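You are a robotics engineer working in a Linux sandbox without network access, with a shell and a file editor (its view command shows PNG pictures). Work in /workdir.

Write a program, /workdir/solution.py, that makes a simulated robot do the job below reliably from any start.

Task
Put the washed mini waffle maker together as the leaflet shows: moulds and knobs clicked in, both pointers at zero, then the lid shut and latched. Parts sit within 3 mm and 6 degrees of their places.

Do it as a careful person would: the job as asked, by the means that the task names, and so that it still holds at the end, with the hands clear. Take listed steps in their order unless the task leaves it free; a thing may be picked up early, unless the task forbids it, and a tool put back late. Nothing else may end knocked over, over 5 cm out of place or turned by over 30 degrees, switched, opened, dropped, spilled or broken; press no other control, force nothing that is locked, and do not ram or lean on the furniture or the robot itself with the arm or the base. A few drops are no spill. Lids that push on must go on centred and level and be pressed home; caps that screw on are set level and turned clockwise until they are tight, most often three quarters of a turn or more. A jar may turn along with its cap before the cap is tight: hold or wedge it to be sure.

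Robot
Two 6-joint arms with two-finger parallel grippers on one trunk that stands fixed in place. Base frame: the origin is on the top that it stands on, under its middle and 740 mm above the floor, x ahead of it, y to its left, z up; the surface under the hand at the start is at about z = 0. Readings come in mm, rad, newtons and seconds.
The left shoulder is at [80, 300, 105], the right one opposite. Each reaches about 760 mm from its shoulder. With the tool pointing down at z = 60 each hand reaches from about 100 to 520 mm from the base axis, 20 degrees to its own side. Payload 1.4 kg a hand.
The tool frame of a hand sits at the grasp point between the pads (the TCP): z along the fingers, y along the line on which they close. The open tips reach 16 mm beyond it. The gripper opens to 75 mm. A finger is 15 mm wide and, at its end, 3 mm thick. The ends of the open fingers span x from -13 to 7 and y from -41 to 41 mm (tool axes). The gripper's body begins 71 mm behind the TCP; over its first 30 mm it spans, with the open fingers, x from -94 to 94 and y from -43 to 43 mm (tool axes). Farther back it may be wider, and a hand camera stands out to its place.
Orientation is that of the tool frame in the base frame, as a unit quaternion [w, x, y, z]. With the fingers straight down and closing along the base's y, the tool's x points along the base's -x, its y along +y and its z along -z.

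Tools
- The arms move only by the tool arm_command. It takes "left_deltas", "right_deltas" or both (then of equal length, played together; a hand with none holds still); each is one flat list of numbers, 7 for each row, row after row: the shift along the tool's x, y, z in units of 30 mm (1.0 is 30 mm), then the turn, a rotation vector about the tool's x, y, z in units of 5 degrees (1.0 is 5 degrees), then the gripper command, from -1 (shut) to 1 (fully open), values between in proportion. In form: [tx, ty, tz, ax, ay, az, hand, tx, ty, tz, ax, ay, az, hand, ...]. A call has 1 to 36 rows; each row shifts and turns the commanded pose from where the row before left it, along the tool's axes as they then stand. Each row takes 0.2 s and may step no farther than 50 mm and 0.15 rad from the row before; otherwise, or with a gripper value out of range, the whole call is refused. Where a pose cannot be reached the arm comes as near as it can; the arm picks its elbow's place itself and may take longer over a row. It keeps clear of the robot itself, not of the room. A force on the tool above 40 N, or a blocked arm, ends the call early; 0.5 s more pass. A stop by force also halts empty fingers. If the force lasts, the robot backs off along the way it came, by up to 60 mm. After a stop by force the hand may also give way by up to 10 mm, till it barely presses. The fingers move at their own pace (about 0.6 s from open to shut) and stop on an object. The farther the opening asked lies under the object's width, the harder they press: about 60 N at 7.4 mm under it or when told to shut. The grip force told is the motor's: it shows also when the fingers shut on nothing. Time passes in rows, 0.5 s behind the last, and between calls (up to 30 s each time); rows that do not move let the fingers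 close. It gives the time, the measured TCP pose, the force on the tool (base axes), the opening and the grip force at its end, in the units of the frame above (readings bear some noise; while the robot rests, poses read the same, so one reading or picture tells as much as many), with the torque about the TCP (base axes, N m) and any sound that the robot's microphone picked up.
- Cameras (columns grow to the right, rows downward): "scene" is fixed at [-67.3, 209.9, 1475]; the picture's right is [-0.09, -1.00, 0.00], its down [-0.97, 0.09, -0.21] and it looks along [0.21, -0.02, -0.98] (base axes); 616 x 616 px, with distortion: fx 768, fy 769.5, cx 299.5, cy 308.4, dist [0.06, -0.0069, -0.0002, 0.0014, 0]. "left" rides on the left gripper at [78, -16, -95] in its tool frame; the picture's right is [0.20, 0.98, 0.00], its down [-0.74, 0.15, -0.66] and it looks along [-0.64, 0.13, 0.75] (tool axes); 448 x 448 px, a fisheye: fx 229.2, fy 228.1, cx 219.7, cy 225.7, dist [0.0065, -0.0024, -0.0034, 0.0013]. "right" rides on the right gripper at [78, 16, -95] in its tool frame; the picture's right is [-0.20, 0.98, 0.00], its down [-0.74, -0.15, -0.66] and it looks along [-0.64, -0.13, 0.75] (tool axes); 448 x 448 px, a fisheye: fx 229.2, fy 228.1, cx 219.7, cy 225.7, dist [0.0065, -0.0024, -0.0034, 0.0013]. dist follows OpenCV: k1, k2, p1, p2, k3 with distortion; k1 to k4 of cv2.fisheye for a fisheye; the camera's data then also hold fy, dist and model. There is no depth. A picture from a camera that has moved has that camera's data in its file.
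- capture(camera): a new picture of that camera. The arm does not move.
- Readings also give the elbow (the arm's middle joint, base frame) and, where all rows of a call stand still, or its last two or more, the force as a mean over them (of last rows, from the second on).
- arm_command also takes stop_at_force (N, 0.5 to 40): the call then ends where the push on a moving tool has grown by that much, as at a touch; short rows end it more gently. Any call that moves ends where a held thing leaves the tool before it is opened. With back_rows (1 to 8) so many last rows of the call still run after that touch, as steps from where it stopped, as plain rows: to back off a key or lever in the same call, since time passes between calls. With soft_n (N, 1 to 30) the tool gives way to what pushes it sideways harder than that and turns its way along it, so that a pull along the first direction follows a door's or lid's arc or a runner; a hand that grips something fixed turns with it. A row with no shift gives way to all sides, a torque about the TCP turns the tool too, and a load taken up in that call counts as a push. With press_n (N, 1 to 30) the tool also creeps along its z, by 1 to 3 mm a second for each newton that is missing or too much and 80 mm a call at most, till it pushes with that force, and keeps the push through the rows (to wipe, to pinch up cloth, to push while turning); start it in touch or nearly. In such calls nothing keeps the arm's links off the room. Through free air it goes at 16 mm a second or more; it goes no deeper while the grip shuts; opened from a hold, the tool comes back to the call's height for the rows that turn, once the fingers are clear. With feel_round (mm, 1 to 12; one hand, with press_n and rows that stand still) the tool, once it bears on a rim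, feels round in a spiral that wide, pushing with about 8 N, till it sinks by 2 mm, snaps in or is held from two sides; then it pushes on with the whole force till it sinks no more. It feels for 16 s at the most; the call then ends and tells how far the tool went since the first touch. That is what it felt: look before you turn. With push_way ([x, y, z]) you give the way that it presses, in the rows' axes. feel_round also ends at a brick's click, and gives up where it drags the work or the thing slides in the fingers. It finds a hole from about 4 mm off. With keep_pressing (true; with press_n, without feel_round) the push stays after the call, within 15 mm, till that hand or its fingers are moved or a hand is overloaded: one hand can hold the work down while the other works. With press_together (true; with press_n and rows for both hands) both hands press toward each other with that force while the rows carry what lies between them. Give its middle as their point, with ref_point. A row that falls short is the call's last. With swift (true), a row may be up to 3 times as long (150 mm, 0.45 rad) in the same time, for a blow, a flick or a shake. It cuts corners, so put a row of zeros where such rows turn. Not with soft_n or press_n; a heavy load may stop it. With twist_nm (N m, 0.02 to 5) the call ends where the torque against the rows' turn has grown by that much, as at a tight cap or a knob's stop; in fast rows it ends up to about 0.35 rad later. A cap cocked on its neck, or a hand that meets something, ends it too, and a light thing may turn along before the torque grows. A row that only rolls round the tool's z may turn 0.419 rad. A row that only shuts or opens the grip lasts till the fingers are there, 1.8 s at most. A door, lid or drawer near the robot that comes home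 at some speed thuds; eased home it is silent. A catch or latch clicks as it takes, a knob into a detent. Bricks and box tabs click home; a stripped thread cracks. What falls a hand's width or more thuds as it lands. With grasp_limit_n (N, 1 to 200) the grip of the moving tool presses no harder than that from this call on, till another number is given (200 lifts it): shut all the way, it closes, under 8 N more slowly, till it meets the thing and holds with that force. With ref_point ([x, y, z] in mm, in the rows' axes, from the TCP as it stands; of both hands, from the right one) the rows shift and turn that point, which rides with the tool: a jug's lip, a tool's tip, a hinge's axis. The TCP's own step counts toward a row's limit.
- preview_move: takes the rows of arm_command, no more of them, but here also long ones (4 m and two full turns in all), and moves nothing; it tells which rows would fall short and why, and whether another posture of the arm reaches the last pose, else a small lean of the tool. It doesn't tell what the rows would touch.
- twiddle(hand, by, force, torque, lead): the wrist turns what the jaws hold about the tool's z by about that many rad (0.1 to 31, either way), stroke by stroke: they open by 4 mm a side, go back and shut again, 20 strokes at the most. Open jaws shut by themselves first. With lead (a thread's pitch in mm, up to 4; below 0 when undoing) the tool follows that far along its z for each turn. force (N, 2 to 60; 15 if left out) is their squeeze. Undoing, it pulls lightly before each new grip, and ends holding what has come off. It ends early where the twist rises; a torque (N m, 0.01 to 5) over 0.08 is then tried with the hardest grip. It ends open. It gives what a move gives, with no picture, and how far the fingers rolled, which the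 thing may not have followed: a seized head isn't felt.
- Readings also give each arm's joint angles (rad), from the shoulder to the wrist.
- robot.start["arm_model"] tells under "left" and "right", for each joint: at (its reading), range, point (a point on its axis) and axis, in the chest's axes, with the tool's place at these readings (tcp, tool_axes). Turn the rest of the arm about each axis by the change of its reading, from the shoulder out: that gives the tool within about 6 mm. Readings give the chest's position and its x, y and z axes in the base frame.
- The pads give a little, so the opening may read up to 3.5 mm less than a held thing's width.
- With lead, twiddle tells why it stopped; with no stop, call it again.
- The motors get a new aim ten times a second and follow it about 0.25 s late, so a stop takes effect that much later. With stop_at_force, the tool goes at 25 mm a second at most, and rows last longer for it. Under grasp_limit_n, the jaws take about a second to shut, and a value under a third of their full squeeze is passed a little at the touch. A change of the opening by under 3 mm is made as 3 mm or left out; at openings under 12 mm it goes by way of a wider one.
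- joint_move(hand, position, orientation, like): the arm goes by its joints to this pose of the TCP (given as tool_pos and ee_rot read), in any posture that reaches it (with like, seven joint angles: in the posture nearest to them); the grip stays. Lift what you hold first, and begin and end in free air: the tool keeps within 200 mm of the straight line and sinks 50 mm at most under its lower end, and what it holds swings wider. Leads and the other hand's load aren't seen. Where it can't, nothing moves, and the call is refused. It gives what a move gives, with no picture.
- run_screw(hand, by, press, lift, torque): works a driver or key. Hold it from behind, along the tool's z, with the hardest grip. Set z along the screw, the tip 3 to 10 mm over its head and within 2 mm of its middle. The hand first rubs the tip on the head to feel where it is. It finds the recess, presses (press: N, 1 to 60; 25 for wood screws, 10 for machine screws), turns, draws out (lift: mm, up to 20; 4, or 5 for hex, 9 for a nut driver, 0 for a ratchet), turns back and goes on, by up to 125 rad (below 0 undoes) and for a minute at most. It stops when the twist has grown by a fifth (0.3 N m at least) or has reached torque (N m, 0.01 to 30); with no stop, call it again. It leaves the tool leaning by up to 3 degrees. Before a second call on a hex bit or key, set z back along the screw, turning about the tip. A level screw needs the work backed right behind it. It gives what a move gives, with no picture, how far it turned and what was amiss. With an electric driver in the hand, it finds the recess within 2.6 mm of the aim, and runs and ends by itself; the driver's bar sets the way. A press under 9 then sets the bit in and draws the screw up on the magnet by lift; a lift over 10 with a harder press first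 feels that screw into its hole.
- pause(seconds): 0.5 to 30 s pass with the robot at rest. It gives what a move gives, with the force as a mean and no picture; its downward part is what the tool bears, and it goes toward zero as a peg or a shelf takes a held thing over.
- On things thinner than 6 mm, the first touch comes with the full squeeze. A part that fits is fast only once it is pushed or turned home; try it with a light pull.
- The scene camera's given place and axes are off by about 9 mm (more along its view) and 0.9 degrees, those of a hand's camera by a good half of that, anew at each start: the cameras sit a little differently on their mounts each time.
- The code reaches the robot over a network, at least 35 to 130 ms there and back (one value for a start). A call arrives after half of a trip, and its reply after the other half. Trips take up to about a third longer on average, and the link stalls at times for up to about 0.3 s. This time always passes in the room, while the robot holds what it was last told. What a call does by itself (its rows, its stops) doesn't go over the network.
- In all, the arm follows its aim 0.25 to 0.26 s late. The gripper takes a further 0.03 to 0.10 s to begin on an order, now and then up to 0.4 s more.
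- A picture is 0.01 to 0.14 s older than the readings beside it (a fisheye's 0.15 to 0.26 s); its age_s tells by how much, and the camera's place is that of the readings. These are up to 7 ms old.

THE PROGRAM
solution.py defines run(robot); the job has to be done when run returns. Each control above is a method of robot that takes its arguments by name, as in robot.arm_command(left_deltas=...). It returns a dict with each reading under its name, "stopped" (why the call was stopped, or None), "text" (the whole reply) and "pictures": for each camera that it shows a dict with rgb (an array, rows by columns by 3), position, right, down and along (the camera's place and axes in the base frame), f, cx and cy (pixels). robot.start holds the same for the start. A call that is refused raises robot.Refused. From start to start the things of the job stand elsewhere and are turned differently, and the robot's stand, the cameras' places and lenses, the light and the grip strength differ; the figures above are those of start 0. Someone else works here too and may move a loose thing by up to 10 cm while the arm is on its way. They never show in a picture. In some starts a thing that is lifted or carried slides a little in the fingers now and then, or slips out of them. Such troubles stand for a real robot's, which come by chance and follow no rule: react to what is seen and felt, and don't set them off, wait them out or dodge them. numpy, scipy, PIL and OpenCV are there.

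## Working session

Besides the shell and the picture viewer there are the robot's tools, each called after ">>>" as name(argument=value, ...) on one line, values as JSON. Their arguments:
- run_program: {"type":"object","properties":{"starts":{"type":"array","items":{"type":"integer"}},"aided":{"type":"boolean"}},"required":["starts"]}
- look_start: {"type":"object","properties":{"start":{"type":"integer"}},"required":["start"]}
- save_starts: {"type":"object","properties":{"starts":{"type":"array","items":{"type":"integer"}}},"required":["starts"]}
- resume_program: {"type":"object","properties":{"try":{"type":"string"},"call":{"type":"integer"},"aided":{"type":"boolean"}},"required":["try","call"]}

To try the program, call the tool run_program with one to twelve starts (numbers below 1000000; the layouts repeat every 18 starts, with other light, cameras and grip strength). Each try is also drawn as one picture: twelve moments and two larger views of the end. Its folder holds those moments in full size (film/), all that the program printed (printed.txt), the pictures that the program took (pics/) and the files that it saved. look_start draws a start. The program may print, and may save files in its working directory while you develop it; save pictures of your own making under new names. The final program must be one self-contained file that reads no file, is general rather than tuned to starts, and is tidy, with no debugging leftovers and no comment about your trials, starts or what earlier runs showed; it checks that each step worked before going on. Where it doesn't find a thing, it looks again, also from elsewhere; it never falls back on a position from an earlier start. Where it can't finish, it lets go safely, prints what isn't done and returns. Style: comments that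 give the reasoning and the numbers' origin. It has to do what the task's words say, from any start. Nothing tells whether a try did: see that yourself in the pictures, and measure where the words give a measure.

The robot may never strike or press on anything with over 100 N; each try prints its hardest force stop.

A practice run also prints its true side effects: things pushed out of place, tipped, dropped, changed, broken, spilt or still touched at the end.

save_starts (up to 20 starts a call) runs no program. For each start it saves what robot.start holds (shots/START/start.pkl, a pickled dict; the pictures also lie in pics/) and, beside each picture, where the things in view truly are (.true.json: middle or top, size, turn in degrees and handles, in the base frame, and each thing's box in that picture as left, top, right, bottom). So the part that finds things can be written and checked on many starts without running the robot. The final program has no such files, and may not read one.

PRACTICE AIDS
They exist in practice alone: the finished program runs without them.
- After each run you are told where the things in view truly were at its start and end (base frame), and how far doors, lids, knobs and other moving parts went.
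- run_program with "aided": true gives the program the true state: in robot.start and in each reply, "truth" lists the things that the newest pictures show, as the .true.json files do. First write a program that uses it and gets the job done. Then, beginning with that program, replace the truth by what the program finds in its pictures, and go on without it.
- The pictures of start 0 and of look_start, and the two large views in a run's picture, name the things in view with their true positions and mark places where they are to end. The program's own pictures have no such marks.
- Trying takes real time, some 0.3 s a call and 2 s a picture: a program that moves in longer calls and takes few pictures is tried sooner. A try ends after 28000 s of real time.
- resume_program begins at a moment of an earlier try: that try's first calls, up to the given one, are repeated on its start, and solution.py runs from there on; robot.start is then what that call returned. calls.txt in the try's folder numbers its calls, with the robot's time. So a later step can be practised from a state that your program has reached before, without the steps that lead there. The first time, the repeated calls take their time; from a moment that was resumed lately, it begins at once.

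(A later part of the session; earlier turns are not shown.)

```bash
cd /workdir && sed -n 1,330p src/80_job.py
```

```text
# --------------------------------------------------------------------------- the job

CRUISE = 105.0              # the tool's height on the way: a held part clears the maker by 25 mm
FIRM = 200                  # the pads hold by friction of 0.4, so a push of 25 N needs the full grip
GENTLE = 20
LID_GRIP = 25
WALL_ROOM = 158.0           # from the maker's middle: what the hand needs to ease the lid home
MOST_PULL = 38.0            # the maker may not end 50 mm from where it stood
# Places to look from, high over whatever lies on the table: distance and direction from the arm's
# foot, swing of the heading, pitch, height, opening. The openings differ for calibrate_mount.
SURVEY = [(210, 20, 0, -15, 135, 50), (175, -10, 80, 0, 125, 75), (210, -35, 0, -15, 135, 75), (230, -60, 0, 0, 135, 25),
          (250, -78, 0, 0, 135, 75), (410, -68, 0, 0, 135, 50), (470, -45, 45, 0, 150, 0),
          (490, -32, -20, 0, 160, 0), (380, -42, 0, 0, 135, 75), (260, 4, -4, 3, 130, 75)]
# Places to look at the maker from, in its frame: place, heading, pitch.
MAKER_VIEWS = [((0, -40, 130), 0, 12), ((-170, -50, 120), 15, 0), ((-60, -75, 120), -65, 0),
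               ((-30, -190, 110), 55, 0), ((10, -130, 170), 10, 25)]


def note(*words):
    pass


class Job:
    def __init__(self, robot):
        self.arm = Arm(robot, "left")
        self.room = Room(self.arm.foot)
        self.held = None            # the part in the fingers, in the tool's frame
        self.gripped = None         # its pose there when the fingers shut on it
        self.flap, self.latched = 0.0, False
        self.pulled = 0.0           # how far the maker has been drawn from the wall

    # ---- getting about

    def go(self, q, tolerance=np.inf):
        """Travel to q at a safe height. Where the direct way is tight, the wrist does its turning
        at a hub in front of the foot."""
        arm, solids = self.arm, self.room.solids()
        height = CRUISE + 35 * bool(self.room.lid)      # the shut lid stands 101 mm high
        up, down = arm.column(arm.q, height), arm.column(q + BACK_OFF, height)
        hub = arm.joints(tool_down((*(arm.foot + [280, -60]), CRUISE + 20), -12, 10))
        hubs = [np.r_[hub[:4], end[4:]] for end in (up[-1], down[-1])]
        best = (-np.inf, None)
        for stations in ([], hubs[:1], hubs[1:], hubs, [hub]):
            path = arm.across([up[-1], *stations, down[-1]], height)
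            free = [clearance(arm, at, max(arm.opening, arm.width), solids, self.held) for at in [up[-1]] + path]
            best = max(best, (min(free), path), key=lambda option: option[0])
            if min(free) >= min(10, free[0] - 0.5, free[-1] - 0.5):
                best = (min(free), path)
                break
        arm.settle(q, tolerance, up[1:] + best[1] + down[-2::-1])

    def reach(self, pose, margin=0.03):
        q = self.arm.joints(pose, margin)
        if q is None:
            raise Trouble("the arm does not reach (%.0f, %.0f, %.0f)" % tuple(pose[:3, 3]))
        return q

    def let_go(self, opening):
        """Take the load off the fingers, so that they don't jump, then open them."""
        self.arm.move([(self.arm.q_aim + self.arm.q) / 2, self.arm.q])
        self.arm.grip(opening)

    def look_from(self, place, heading, pitch):
        """A view from a pose, with more pitch if it takes that to reach; None if there's no room."""
        solids = self.room.solids()
        for extra in range(0, 30, 3):
            q = self.arm.joints(tool_down(place, heading, pitch + extra))
            if q is not None and clearance(self.arm, q, 75, solids, self.held) > 8:
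                self.go(q)
                return self.arm.look()
        return None

    def survey(self, aside=0):
        """Views of the whole bench; aside turns the hand, which changes its shadows and the glare."""
        views = []
        for radius, azimuth, swing, pitch, z, opening in SURVEY:
            self.arm.opening = opening if self.held is None else self.arm.opening
            place = carry(flat(*self.arm.foot, azimuth), (radius, 0, z))
            views.append(self.look_from(place, azimuth + swing + aside, pitch))
        return [view for view in views + [self.look_into_gap()] if view]

    def maker_views(self):
        """Views of the maker from several sides."""
        for place, heading, pitch in MAKER_VIEWS:
            view = self.look_from(carry(self.room.maker, place), yaw_of(self.room.maker) + heading, pitch)
            if view:
                yield view

    def look_into_gap(self):
        if self.room.gap is not None:
            self.arm.opening = 75
            return self.look_from((*(self.room.gap - [15, 0]), 125), -15, 12)

    # ---- getting to know the place

    def explore(self):
        arm, room = self.arm, self.room
        arm.sync()
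        views = self.survey()
        calibrate_mount(arm, views)
        room.maker = self.find_maker(views[-1])
        for _ in range(3):      # a maker that is moved meanwhile spoils the round
            near, sightings = [], []
            for view in self.maker_views():
                fit = Fit(lambda pose: [maker_sight(view, pose)], room.maker, (20, 20, 20, 5, 5, 5), (10, 6, 4, 3, 2, 2))
                if fit.share < 0.7:
                    fit = search_maker(view)
                if fit.share > 0.6:
                    near.append(view)
                    sightings.append((view.q, inv(fit.pose) @ view.camera))
                    room.maker, error = calibrate_arm(arm, sightings)
            note("calibrated", len(sightings), error)
            if len(sightings) > 2 and error < 2:
                break
        else:
            raise Trouble("the views of the maker do not agree")
        room.add_wall(*find_wall(views + near, room.maker)[1:])
        room.add_leaflets(*find_leaflets(views + near, room.maker, room.wall))
        note("maker", room.maker[:2, 3], yaw_of(room.maker), "wall", room.wall)
        for view in filter(None, views + near + [self.look_into_gap()]):
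            self.take_stock(view)
        note(*[(part.kind.name[:4], *part.pose[:2, 3].round(), round(part.weight, 1)) for part in room.loose])

    def find_maker(self, view):
        """Search for the maker in this view, and else from other places over the bench."""
        for x, y in ((330, 340), (380, 250), (280, 380), (300, 200)):
            fit = view and search_maker(view, self.room.seated, self.held)
            if fit and fit.share > 0.55 and fit.count > 60:
                return flat(*fit.pose[:2, 3], yaw_of(fit.pose))
            view = self.look_from((x, y, 130), 0, 3)
        raise Trouble("the waffle maker is not to be seen")

    def sight_maker(self, view):
        """The maker's pose as this view has it, or None if it isn't where it was. What is left of
        the arm's errors is the same for the maker and the fingers, so it drops out."""
        room = self.room
        fit = Fit(lambda pose: [maker_sight(view, pose, room.seated, self.held)], room.maker, (6, 6, 3, 1, 1, 1.5),
                  (10, 6, 4, 3, 2, 2))
        note("  maker", fit.share, fit.count, to_six(inv(room.maker) @ fit.pose) * [1, 1, 1, 57, 57, 57], fit.error[:3])
        if fit.share < 0.5 or fit.count < 30:
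            return None
        room.maker = flat(*fit.pose[:2, 3], yaw_of(fit.pose))
        return fit.pose

    def strays(self, view, kind):
        """What look like parts of this kind that lie unseated on the maker: on the rims, or on other
        parts. The maker has many edges, so these finds have no weight yet."""
        room, found = self.room, []
        known = [room.maker @ part.pose for part in room.seated if part.kind is kind]
        for z in (FLOOR + 2, FLOOR + 14):
            for part in find_parts(view, np.array(room.fixed + room.maker_solids()), z):
                x, y, _ = carry(inv(room.maker), part.pose[:3, 3])
                if (part.kind is kind and part.weight > 0.8 and -160 < x < 110 and -270 < y < 85 and
                        all(gap(part.pose, pose) > 12 for pose in known)):
                    found.append(Part(kind, part.pose))
        return found

    def take_stock(self, view, fresh=False, stray=None):
        """Add what a view shows to the list of loose parts. A fresh view outweighs older ones.
        Parts of the stray kind are looked for on the maker, too."""
        room = self.room
        blockers = room.standing()
        found = find_parts(view, blockers)
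        for part in self.strays(view, stray) if stray else ():
            if all(gap(part.pose, other.pose) > 20 or not other.on_maker for other in room.loose):
                room.loose.append(part)
        for part in room.loose if fresh else ():     # what should show and doesn't, has gone
            rim = part.outline() + [0, 0, part.kind.height]
            if (not part.on_maker and all(gap(part.pose, other.pose) > 25 for other in found) and view.shows(view.camera, rim).all() and
                    gap(part.pose, view.camera) < 170 and not hidden(blockers, view.camera[:3, 3], rim).any()):
                part.weight = min(part.weight / 3, 1.0)
        for part in found:
            if part.weight > SURE:
                room.rightmost = min(room.rightmost, part.pose[1, 3])
            rivals = [other for other in room.loose if distances(other.solid()[None], part.pose[None, :3, 3])[0] < 10
                      or distances(part.solid()[None], other.pose[None, :3, 3])[0] < 10]
            for other in rivals:
                if other.kind is part.kind:
                    agree = part.weight < 0.8 and gap(part.pose, other.pose) < 8
                    if other.weight > 2 * part.weight and (agree or not fresh):
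                        part.pose = other.pose
                    part.weight += other.weight
                    part.peak = max(part.weight, other.peak)
            if all(other.kind is part.kind or other.weight < part.weight or fresh and part.weight > 0.8
                   for other in rivals):
                room.loose = [other for other in room.loose if other not in rivals] + [part]
        return [part for part in found if part in room.loose]

    def inspect(self, part):
        """Look at a part from close by, from more than one side if need be. If it isn't there, it
        is struck off. One on the maker has to show in the same place from two sides."""
        room, sighted, sure = self.room, [], part.peak > SURE and not part.on_maker
        self.arm.opening = 75
        for q in viewpoints(self.arm, room, part.pose[:3, 3], 3):
            self.go(q)
            view = self.arm.look()
            found = self.strays(view, part.kind) if part.on_maker else self.take_stock(view, fresh=True)
            found = [seen for seen in found if seen.kind is part.kind and gap(seen.pose, part.pose) < 30]
            if not found and sure:      # steel may mirror its surroundings so that it takes a hint to see it
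                fit = fit_part(view, part.kind, part.pose, room.standing())
                note("  hint", part.kind.name, fit.share, fit.count, gap(fit.pose, part.pose))
                if fit.share > 0.55 and fit.count > 14:
                    part.pose, part.weight = flat(*fit.pose[:2, 3], yaw_of(fit.pose), fit.pose[2, 3]), 1.0
                    return part
            for seen in found:
                if not part.on_maker:
                    return seen
                if any(np.linalg.norm((seen.pose - other.pose)[:3, 3]) < 5 for other in sighted):
                    part.pose, part.weight = seen.pose, 1.0
                    return part
            sighted += found
            if not sure and not sighted:      # a faint find is worth only one look
                break
        room.loose = [other for other in room.loose if other is not part]
        return None

    # ---- one part

    def choose(self, kind, seat):
        """A loose part of this kind that has just been seen, and a plan for it."""
        arm, room = self.arm, self.room
        searches, tried = [0, -45, 45], []
        for _ in range(30):
            # Those on the maker or by its handle come first, then those that lie handy; faint finds are last.
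            handle = room.maker @ shift(y=-295)
            parts = sorted((part for part in room.loose if part.kind is kind and
                            all(gap(part.pose, pose) > 20 for pose in tried)),
                           key=lambda part: (not part.on_maker, part.weight < SURE, part.peak < SURE,
                                             gap(part.pose, handle) > 70, abs(polar(arm, part.pose[:3, 3])[0] - 330)))
            if not parts:
                if not searches:
                    break
                for view in self.survey(searches.pop(0)):
                    self.take_stock(view, fresh=True)
                for view in self.maker_views():
                    self.take_stock(view, fresh=True, stray=kind)
                continue
            part = next((part for part in parts if part.on_maker or
                         part.weight > SURE and plan_move(arm, room, part, seat, part).grip is not None), parts[0])
            part = self.inspect(part)
            if part is None:
                continue
            plan = plan_move(arm, room, part, seat, part)
            if plan.grip is not None:
                return part, plan
            if part.on_maker or not self.bring_near(part, seat):
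                tried.append(part.pose)
        return None, None

    def refit(self, part):
        """Measure a part again from where the hand hovers; returns how far it was off."""
        room, view = self.room, self.arm.look()
        solids = np.array(room.maker_solids())
        fit = fit_part(view, part.kind, part.pose, solids, (12, 8, 5, 3, 2, 2))
        if fit.share < 0.6:
            near = [pose for kind, pose, _ in candidates(view, part.pose[2, 3]) if kind is part.kind and gap(pose, part.pose) < 25]
            fit = max([fit] + [fit_part(view, part.kind, guess, solids)
                               for guess in [fit.pose] + [flat(*pose[:2, 3], yaw_of(part.pose), pose[2, 3]) for pose in near]],
                      key=lambda fit: fit.count)
        note("  refit", fit.share, fit.count, to_six(inv(part.pose) @ fit.pose) * [1, 1, 1, 57, 57, 57])
        if fit.share < (0.42 if part.kind is TROUGH else 0.5) or fit.count < 7:
            raise Trouble("the %s is not seen under the hand" % part.kind.name)
        off, part.pose = gap(part.pose, fit.pose), flat(*fit.pose[:2, 3], yaw_of(fit.pose), fit.pose[2, 3])
        return off

    def come_down(self, part, offset, opening):
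        """Bring the tool down to a pose in a part's frame, guided by the camera."""
        arm = self.arm
        arm.opening = opening
        self.go(arm.above(self.reach(part.pose @ offset), 22), 2)
        for _ in range(3):
            off = self.refit(part)
            q = self.reach(part.pose @ offset)
            arm.settle(arm.above(q, 22), 1)
            if off < 5:
                break
        if arm.descend(q)["stopped"] or arm.pose[2, 3] > arm.model(q)[2, 3] + 5.5:
            arm.snags.append(arm.model(q))
            raise Trouble("the fingers met something over the %s" % part.kind.name)

    def take_hold(self, part, pose, opening, pinch=True):
        arm = self.arm
        note("hold", part.kind.name, part.pose[:2, 3], opening, np.degrees(to_six(inv(part.pose @ tool_down((0, 0, 0))) @ pose)[3:]))
        self.come_down(part, inv(part.pose) @ pose, opening)
        if pinch:
            arm.grip(0, 6, grasp_limit_n=GENTLE)
            note("  gripped", arm.width)
            if arm.width < part.kind.half[0]:
                arm.snags.append(pose)
                raise Trouble("the fingers missed the %s" % part.kind.name)

    def bring_near(self, part, seat):
        """Move a part that no grasp suits to a handier place; returns whether there was a way."""
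        arm, room = self.arm, self.room
        drag = plan_drag(arm, room, part, lambda there: plan_move(arm, room, there, seat, part).grip is not None)
        if drag:
            self.drag(part, *drag)
            return True
        for pose, opening, squared in [] if room.overhangs(part) else holds(arm, room, part, to_lift=True)[:3]:
            held = Part(part.kind, inv(pose) @ squared)
            if free_spot(arm, room, held, 2 * part.kind.half[0] + 12) is not None:
                self.take_hold(part, pose, opening)
                self.held, self.gripped = held, held.pose
                room.loose.remove(part)
                self.put_back()
                return True
        return False

    def drag(self, part, pose, opening, pinch, way):
        arm = self.arm
        note("drag", way)
        self.take_hold(part, pose, opening, pinch)
        start, length = carry(arm.pose, TIP[:3, 3]), np.linalg.norm(way)
        for _ in range(8):
            left = length - (carry(arm.pose, TIP[:3, 3]) - start) @ way / length
            note("  left", left, carry(arm.pose, TIP[:3, 3])[2] - part.pose[2, 3], arm.force)
            if left < 5 or arm.press(3, way * min(left, 60) / length, int(min(left, 60) / 6) + 2)["stopped"]:
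                break
        part.pose = shift(*(carry(arm.pose, TIP[:3, 3]) - start)[:2]) @ part.pose
        if pinch:
            self.let_go(opening)
        arm.rise(25)

    def pick(self, part, plan):
        arm, kind = self.arm, part.kind
        self.come_down(part, spin(z=plan.turn) @ plan.grip, min(plan.width + 12, 75))
        off = to_six(inv(arm.pose) @ part.pose @ spin(z=plan.turn) @ plan.grip)
        arm.grip(0, 6, grasp_limit_n=FIRM if kind.clicks else GENTLE)
        note("  gripped", arm.width, off * [1, 1, 1, 57, 57, 57])
        if abs(arm.width + 1 - plan.width) > 3.5:
```

```bash
cd /workdir && sed -n 330,560p src/80_job.py; cat src/85_lid.py
```

```text
        if abs(arm.width + 1 - plan.width) > 3.5:
            raise Trouble("the fingers closed to %.1f mm on the %s" % (arm.width, kind.name))
        # The pads centre the part and square it; only what is off in their own plane remains.
        self.gripped = from_six(off * [1, 0, 1, 0, 1, 0]) @ inv(plan.grip)
        self.held = Part(kind, self.gripped)
        self.room.loose.remove(part)

    def sight_held(self, view):
        """Measure how the part sits in the fingers: it may slide and tip in the plane of the pads."""
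        held, mount, pads = self.held, self.arm.mount, shift(z=12)
        inner = inv(pads) @ self.gripped

        # Only a mould shows enough edges to tell its distance from the camera; of the others it is
        # taken that they slide downward if at all.
        spread = (4, 1, 4, 1, 5, 1) if held.kind is MOULD else (0.7, 0.7, 2.5, 1, 1.5, 2)

        def fit_from(start, rim):
            def sights(pose):
                return [(view, mount, moved(inner, part_sight(view, mount, held.kind, pose @ inner, rim=rim)[2]))]
            return Fit(sights, pads, spread, (6, 4, 3, 2, 2), start)

        fits = [fit_from(start, rim) for start in (pads, held.pose @ inv(inner)) for rim in held.kind.rims]
        if max(fit.share for fit in fits) < 0.55:
            fits += [fit_from(shift(x * spread[0], 0, z) @ pads, rim)
                     for x in (-1, 0, 1) for z in (-4, 0, 4, 8) for rim in held.kind.rims]
        fit = max(fits, key=lambda fit: fit.count)
        off = to_six(inv(pads) @ fit.pose)
        note("  held", fit.share, fit.count, len(fits), off * [1, 1, 1, 57, 57, 57])
        if (fit.share < (0.42 if held.kind is MOULD else 0.3) or abs(np.degrees(off[4])) > 6 or
                not held.kind.clicks and abs(off[2]) > 3.6):
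            raise Trouble("the %s has shifted in the fingers" % held.kind.name)
        held.pose = fit.pose @ inner

    def line_up(self, goal):
        """Bring the held part HOVER over its seat; returns the joint angles that seat it and the
        maker's pose."""
        arm, room = self.arm, self.room
        self.go(arm.above(self.reach(room.maker @ goal @ inv(self.held.pose)), 35), 3)
        for _ in range(6):
            view = arm.look()
            self.sight_held(view)
            maker = self.sight_maker(view)
            if maker is None:
                room.maker = self.find_maker(view)
                self.go(arm.above(self.reach(room.maker @ goal @ inv(self.held.pose)), 35), 3)
                continue
            q = self.reach(maker @ goal @ inv(self.held.pose))
            miss = to_six(inv(arm.model(arm.above(q, HOVER))) @ arm.pose)
            miss = max(np.linalg.norm(miss[:3]), 40 * np.linalg.norm(miss[3:]))     # 40 mm: a part's corner
            if miss > 0.7:
                arm.settle(arm.above(q, HOVER), 0.6 if miss < 10 else 1.5)
            if miss < 4:
                return q, maker
        raise Trouble("the %s does not come to rest over its seat" % self.held.kind.name)

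    def put(self, plan):
        """Lower the held part into its seat, press it home if it clicks, and let go. A steel part is
        not pressed: that would only push the soft hand aside."""
        arm, kind = self.arm, self.held.kind
        # A part that stays on the rim is tried a little nearer and farther: the camera judges that worst.
        for nudge in (0, -1.2, 1.2):
            q, maker = self.line_up(plan.goal @ shift(*nudge * plan.grip[:2, 0]))
            snaps = arm.snaps
            arm.descend(q)

            def offset():
                return to_six(inv(maker @ plan.goal) @ arm.pose @ self.held.pose) * [1, 1, 1, 57, 57, 57]
            note("  down", offset())
            if offset()[2] > 7.5:       # the rim is 4 mm high, and the parts are guided to about 1.5
                raise Trouble("the %s stays %.0f mm over its seat" % (kind.name, offset()[2]))
            if not kind.clicks:
                break
            for force in (12, 20, 25, 30):
                if arm.snaps == snaps:
                    arm.press(force)
                    note("  press", force, offset(), arm.snaps - snaps)
            arm.ease_off()
            if arm.snaps > snaps:
                break
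            arm.rise(HOVER)
        else:
            raise Trouble("the %s does not go into its seat" % kind.name)
        self.release(plan.width + 8)

    def release(self, opening):
        self.arm.grip(opening)
        self.held = None
        self.arm.rise(25)

    def close_views(self, part):
        """Views of a part in the maker, each with the part's seat as it shows there: the first from where
        the hand is, if that is over it, then from other sides."""
        arm, room = self.arm, self.room
        over = gap(arm.pose, room.maker @ part.pose) < 20
        for q in itertools.chain([None] * over, viewpoints(arm, room, (room.maker @ part.pose)[:3, 3], 3 - over)):
            if q is not None:
                arm.opening = 75
                self.go(q)
            view = arm.look()
            yield view, self.locate(view) @ part.pose

    def lie_of(self, part):
        """How a steel part lies in its seat's frame, or None if it isn't seen there. The rim of a tilted
        part is only some two pixels off, so a doubtful view is followed by others."""
        poses, total, weight = lies(part.kind), 0, 1e-6
        for view, seat in self.close_views(part):
            scores, share = rim_light(view, inv(seat) @ view.camera, part.kind, poses)
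            total, weight = total + scores * share, weight + share
            note("  lie", share, scores[0], scores[1:].max(), poses[1 + scores[1:].argmax()][:3, 3])
            if total[0] > 0.4 * weight and total[0] - total[1:].max() > 0.03:
                return poses[0]
        # An empty seat scores under 0.3 for flat; for a tilted part, flat falls behind by 0.1 or more.
        if total[0] > 0.35 * weight and total[0] - total[1:].max() > -0.05 * weight:
            return poses[0]
        return poses[np.argmax(total)] if np.max(total) > 0.45 * max(weight, 1) else None

    def reading_of(self, knob):
        """How far a seated knob's pointer is from zero (degrees): the mean of two views if the first is not near it."""
        turns = []
        for view, seat in self.close_views(knob):
            turn = pointer_of(view, view.camera, seat)[0]
            fit = fit_part(view, knob.kind, seat @ spin(z=turn), sink=0.3)
            note("  reading", fit.share, fit.count, turn, to_six(inv(seat) @ fit.pose) * [1, 1, 1, 57, 57, 57])
            if fit.share > 0.5 and fit.count > 15:
                turns.append(yaw_of(inv(seat) @ fit.pose))
                if len(turns) == 2 or abs(turns[0]) < 2:
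                    break
        if not turns:
            raise Trouble("the %s is not seen on its shaft" % knob.kind.name)
        return np.mean(turns)

    def true_up(self, part):
        """See that a knob points to zero, or that a steel part lies flat in its seat. If not, take hold
        of it where it is and ease it there. A steel part that won't go in is taken out again."""
        arm, room, kind = self.arm, self.room, part.kind
        for tries_left in range(5, -1, -1):
            lie = spin(z=self.reading_of(part)) if kind.clicks else self.lie_of(part)
            if lie is not None and lie[2, 3] == 0 and abs(yaw_of(lie)) < 3 + 2 * (tries_left < 3):     # the task allows 6
                return
            here = part.pose if lie is None else part.pose @ flat(*lie[:2, 3], yaw_of(lie))
            plan = plan_move(arm, room, Part(kind, room.maker @ here), part.pose)
            if plan.grip is None:
                break
            if not kind.clicks:     # after a trouble it is then set aside, or looked for
                self.held, self.gripped = Part(kind, inv(plan.grip)), inv(plan.grip)
            self.pinch(here @ spin(z=plan.turn) @ plan.grip, plan.width, 10, 2 * GENTLE if kind.clicks else GENTLE)
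            if lie is None or not tries_left:
                break
            # The seat's wall stops a tilted part, so it may be moved a little too far.
            way = (room.maker @ part.pose - room.maker @ here)[:2, 3]
            arm.creep(way * max(1, 1.7 / (np.linalg.norm(way) + 1e-6)) * (not kind.clicks), -yaw_of(lie) * kind.clicks)
            self.release(plan.width + 8)
        raise Trouble("the %s does not sit right" % kind.name)

    def put_back(self):
        """Set the held part down on a free spot. It may have slid in the fingers, so the last stretch is felt."""
        arm, held = self.arm, Part(self.held.kind, self.gripped)
        spot = free_spot(arm, self.room, held, min(arm.width + 12, 75))
        if spot is None:
            raise Trouble("there is no room to set the %s down" % held.kind.name)
        note("set down at", spot[:2, 3])
        q = self.reach(spot)
        self.go(arm.above(q, 30), 2)
        if arm.width < held.kind.half[0]:
            raise Trouble("the %s has slipped from the fingers" % held.kind.name)
        arm.descend(arm.above(q, 10))
        arm.press(3, rows=8)
        note("  set", arm.pose[:3, 3] - spot[:3, 3])
        self.room.loose.append(Part(held.kind, spot @ held.pose, 1.0))
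        self.release(min(arm.width + 12, 75))

    def recover(self):
        """After a trouble, get the hand free and empty. If a part has slipped out, look for it."""
        arm, lost = self.arm, None
        if self.held is not None:
            arm.grip(0)
            if arm.width < self.held.kind.half[0]:
                lost, self.held = Part(self.held.kind, arm.pose @ self.held.pose), None
        if self.held is None:
            arm.grip(min(arm.width + 10, 75))
        if arm.pose[2, 3] < CRUISE - 15:
            arm.rise(25)
        else:
            arm.sync()
        if self.held is not None:
            self.put_back()
        if lost is not None:
            note("LOST at", lost.pose[:3, 3], carry(inv(self.room.maker), lost.pose[:3, 3]))
            arm.opening = 75
            for q in viewpoints(arm, self.room, np.r_[lost.pose[:2, 3], FLOOR], 2):
                self.go(q)
                self.take_stock(arm.look(), fresh=True, stray=lost.kind)

    def install(self, kind, seat, placed=None):
        """Fill one seat, or check the part that has been placed in it, with further tries after a trouble."""
        troubled = False
        for _ in range(7):
            try:
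                if troubled:
                    self.recover()
                troubled = False
                if placed is None:
                    if cramped(self.arm, self.room, kind, seat):
                        self.make_room()
                    part, plan = self.choose(kind, seat)
                    if part is None:
                        break
                    note(kind.name, seat[:2, 3], "from", part.pose[:2, 3], "cost", plan.cost, "pitch", np.degrees(np.arccos(-plan.grip[2, 2])))
                    self.pick(part, plan)
                    self.put(plan)
                    placed = Part(kind, plan.goal)
                if kind is not MOULD:       # a mould that has snapped in can't sit wrong
                    self.true_up(placed)
                self.room.seated.append(placed)
                return
            except Trouble as trouble:
                print("Trying again:", trouble)
                note("TROUBLE", trouble)
                troubled, placed = True, placed if kind.clicks else None
        raise Trouble("a %s could not be put into its seat" % kind.name)

    def empty_seats(self):
        return [(kind, seat) for kind, seat in SEATS if all(gap(seat, part.pose) > 5 for part in self.room.seated)]

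    def assemble(self):
        """Fill the seats in the leaflet's order; then look once more at the parts that merely stand in theirs."""
        for kind, seat in self.empty_seats():
            self.install(kind, seat)
        for part in [part for part in self.room.seated if not part.kind.clicks]:
            self.room.seated.remove(part)
            self.install(part.kind, part.pose, part)
    # ---- the lid and the latch

    def pinch(self, grip, width, play, force):
        """Take hold of the maker with the tool at this pose in its frame."""
        arm, room = self.arm, self.room
        arm.opening = width + play
        self.go(arm.above(self.reach(room.maker @ grip), 35), 3)
        for _ in range(3):
            before = room.maker
            q = self.reach(self.locate(arm.look()) @ grip)
            if gap(before @ grip, room.maker @ grip) < 10:
                break
            self.go(arm.above(q, 35), 3)
        arm.settle(arm.above(q, 25), 1)
        if arm.descend(q)["stopped"]:
            raise Trouble("the fingers met something at the maker")
        arm.grip(0, 6, grasp_limit_n=force)
        note("pinch", arm.width, to_six(inv(room.maker @ grip) @ arm.pose) * [1, 1, 1, 57, 57, 57])
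        if not -4 < arm.width - width < 9:      # pads that stand askew read wider
            raise Trouble("the fingers closed to %.1f mm on the maker, not to %d" % (arm.width, width))

    def locate(self, view):
        """The maker's pose from a close view; if it isn't where it was, it is searched for."""
        room = self.room
        maker = self.sight_knobs(view) if room.lid else self.sight_maker(view)
        if maker is None and room.lid:
            raise Trouble("the knobs of the shut maker are not where they were")
        if maker is None:
            maker = room.maker = self.find_maker(view)
        return maker

    def sight_knobs(self, view):
        """The maker's pose from its two knobs, which the shut lid doesn't hide, or None."""
        room = self.room
        knobs = [part for part in room.seated if part.kind.period == 360]
        span = gap(knobs[0].pose, knobs[1].pose)

        def sights(pose):
            marks = np.vstack([moved(knob.pose, part_sight(view, view.camera, knob.kind, pose @ knob.pose)[2])
                               for knob in knobs])
            return [(view, view.camera, marks)]

        spots = [pose[:3, 3] for kind, pose, _ in candidates(view, knobs[0].pose[2, 3]) if kind is TIMER]
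        guesses = [flat(*(a + b)[:2] / 2, np.degrees(np.arctan2(b[0] - a[0], a[1] - b[1]))) @ shift(-knobs[0].pose[0, 3])
                   for a, b in itertools.permutations(spots, 2) if a[1] > b[1] and abs(np.linalg.norm(a - b) - span) < 6]
        fit = max((Fit(sights, guess, (6, 6, 1.5, 0.3, 0.3, 4), (6, 4, 3, 2, 2)) for guess in guesses + [room.maker]),
                  key=lambda fit: fit.count)
        note("  knobs", fit.share, fit.count, len(guesses), to_six(inv(room.maker) @ fit.pose) * [1, 1, 1, 57, 57, 57])
        if fit.share < 0.5 or fit.count < 35:
            return None
        room.maker = flat(*fit.pose[:2, 3], yaw_of(fit.pose))
        return fit.pose

    def make_room(self):
        """Draw the maker from the wall by its handle, and square it to the wall, till the hand has room."""
        arm, room = self.arm, self.room
        for _ in range(2):
            if min(WALL_ROOM - (room.wall - room.maker[1, 3]), MOST_PULL - self.pulled) < 5:
                return
            self.pinch(handle_grasp(*plan_lid(arm, room)[0]), 42, 18, 2 * LID_GRIP)
            start, before = arm.pose, room.maker
            # The wrist gives way by some 6 mm before the maker follows.
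            length = min(WALL_ROOM - (room.wall - before[1, 3]), MOST_PULL - self.pulled) + 6
            goals = [shift(y=-length) @ before @ spin(z=-max(yaw_of(before), 0)) @ handle_grasp(0, 4, skew)
                     for skew in range(0, 27, 2)]
            goal = next((goal for goal in goals if arm.joints(goal, 0.04) is not None), goals[-1])
            for trail in arm.follow(arm.line(start, goal, 6.0), 5, 45):
                note("  pull", trail, arm.pose[:3, 3] - start[:3, 3], arm.force)
                # The maker trails its handle like a cart, so the way across turns it.
                x, y = carry(inv(before), [start[:3, 3], arm.pose[:3, 3]]).T[:2]
                room.maker = before @ flat(0, y[1] - y[0], np.degrees((x[0] - x[1]) / y[0]))
            self.let_go(60)
            arm.rise(35)
            self.locate(arm.look())
            self.pulled += before[1, 3] - room.maker[1, 3]

    def swing_lid(self):
        arm, room = self.arm, self.room
        way = plan_lid(arm, room)
        if way[-1, 0] < 150:
            raise Trouble("the hand has no room to shut the lid")
        self.pinch(handle_grasp(*way[0]), 42, 18, LID_GRIP)
        note("lid to", way[-1], way[:, 1].min(), way[:, 1].max(), way[:, 2].max())
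        # Pads that stand askew twist the handle, so they squeeze less there.
        for trail in arm.follow([self.reach(room.maker @ handle_grasp(*step), -0.03) for step in way[1:]], 10,
                                force=np.interp(way[1:, 2], (0, 5), (LID_GRIP, 10))):
            x, y, z = carry(inv(room.maker @ HINGE) @ arm.pose, (-1, 0, 6))
            note("  lid", trail, "a", (np.degrees(np.arctan2(z, -y)) + 97.4) % 360 - 90, "r", np.hypot(y, z) - 194.9, "x", x, arm.force, arm.width)
            room.lid = 180.0 * (y > 0)      # where it falls if it gets away
            if arm.width < 30:
                raise Trouble("the handle slipped from the fingers")
        if way[-1, 0] > 174:
            arm.press(3)
        self.let_go(60)
        arm.rise(35)

    def look_at_front(self):
        """Find the maker by its knobs, and see whether the lid hides the base's seats."""
        arm, room = self.arm, self.room
        arm.opening = 75
        for place, heading in (((-140, 10, 130), 80), ((-150, -20, 150), 45), ((-180, -30, 170), 20)):
            view = self.look_from(carry(room.maker, place), yaw_of(room.maker) + heading, 10)
            if view and self.sight_knobs(view) is not None:
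                room.lid = 180.0 if self.sight_maker(view) is None else 0.0
                return
        raise Trouble("the maker's knobs are not to be seen")

    def lift_flap(self):
        """Raise the latch's flap by its sides, till the fingers would meet the lid."""
        arm, room = self.arm, self.room
        # Near its own foot the arm has no room for the camera behind the fingers, unless it turns aside.
        choice = first_clear(arm, room, flap_grasp, (0, 55), itertools.product((0, -8, -16, -24, -30), (25, 32, 18)), 42)
        note("flap", choice)
        self.pinch(flap_grasp(self.flap, *choice), 30, 12, 30)
        angles = np.arange(56, self.flap, -8)[::-1]
        for trail in arm.follow([self.reach(room.maker @ flap_grasp(angle, *choice)) for angle in angles], 4, 55):
            x, y, z = carry(inv(room.maker @ LATCH) @ arm.pose, (2, 0, 10))
            note("  flap", trail, "a", np.degrees(np.arctan2(z, -x)) - 4.6, "r", np.hypot(x, z) - 25.1, "y", y, arm.force, arm.width)
            if arm.width < 24:
                raise Trouble("the latch's flap slipped from the fingers")
            self.flap = max(np.degrees(np.arctan2(z, -x)) - 5, 0)
        self.let_go(44)
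        arm.rise(30)

    def push_flap(self):
        """Push the flap upright with the side of the shut fingers. Its catch resists over the last
        8 degrees, so the fingers aim beyond upright and the push grows till it clicks."""
        arm, room = self.arm, self.room
        choice = first_clear(arm, room, flap_push, (40, 90), itertools.product((90, -90, -70, 70, -50, 50), (14, 22)), 0)
        first = shift(-7) @ flap_push(40, *choice)
        arm.opening = 0
        self.go(arm.above(self.reach(room.maker @ first), 35), 3)
        q = self.reach(self.locate(arm.look()) @ first)
        arm.settle(arm.above(q, 25), 1.5)
        arm.descend(q)
        clicks = arm.clicks
        for trail in arm.follow([self.reach(room.maker @ flap_push(angle, *choice)) for angle in range(40, 90, 8)], 3, 45):
            note("  push", trail, carry(inv(room.maker) @ arm.pose @ inv(flap_push(90, *choice)), (-118, 0, 77)), arm.force)
        # Each joint's command now gains by what that joint lacks, some 1.5 N a call, so the soft wrist keeps its lean.
        beyond = self.reach(room.maker @ shift(10) @ flap_push(90, *choice))
        for _ in range(30):
            home = arm.clicks > clicks          # one more push takes it right home
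            arm.move(list(np.linspace(arm.q_aim, arm.q_aim + 0.7 * (beyond - arm.q), 4)[1:]))
            note("  lean", carry(inv(room.maker) @ arm.pose @ inv(flap_push(90, *choice)), (-118, 0, 77)), np.degrees(np.arcsin((inv(room.maker) @ arm.pose)[0, 2])), arm.force)
            if home or np.linalg.norm(arm.force) > 34 or gap(arm.pose, arm.model(beyond)) < 1.5:    # the robot stops at 40 N
                break
        resisted = np.linalg.norm(arm.force) > 10
        self.let_go(0)
        self.latched = arm.clicks > clicks
        self.flap = 80.0 if self.latched or resisted else 0.0       # else it wasn't in the way
        arm.slide(room.maker[:3, 0] * -20, 3)
        arm.rise(30)
        if not self.latched:
            raise Trouble("the latch did not click")

    def close(self):
        """Shut the lid and latch it; each round begins with what the last look has shown."""
        room, troubled = self.room, False
        for _ in range(7):
            try:
                if troubled:
                    self.recover()
                    self.look_at_front()
                troubled = False
                if not room.lid:
                    self.make_room()
                    self.swing_lid()
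                    self.look_at_front()
                elif self.flap < 35:
                    self.lift_flap()
                else:
                    self.push_flap()
                    return
            except Trouble as trouble:
                print("Trying again:", trouble)
                note("TROUBLE", trouble)
                troubled = True
        raise Trouble("the lid could not be shut and latched")

    # ---- the end

    def withdraw(self):
        """Let go of anything held, and take the hand away from the maker."""
        self.recover()
        self.arm.opening = 75
        self.go(self.reach(tool_down((*(self.arm.foot + [250, -130]), 150), -25, 15)))

    def undone(self):
        missing = [kind.name for kind, _ in self.empty_seats()]
        return (["%s (%d) not seated" % (name, missing.count(name)) for name in dict.fromkeys(missing)] +
                ["lid not shut"] * (not self.room.lid) + ["lid not latched"] * (not self.latched))


def run(robot):
    job = Job(robot)
    for steps in ((job.explore, job.assemble, job.close), (job.withdraw,)):
        try:
            for step in steps:
                step()
        except Trouble as trouble:
            print("Stopped:", trouble)
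    print("Not done: " + ", ".join(job.undone()) if job.undone() else "Done: all parts seated, lid shut and latched.")
```

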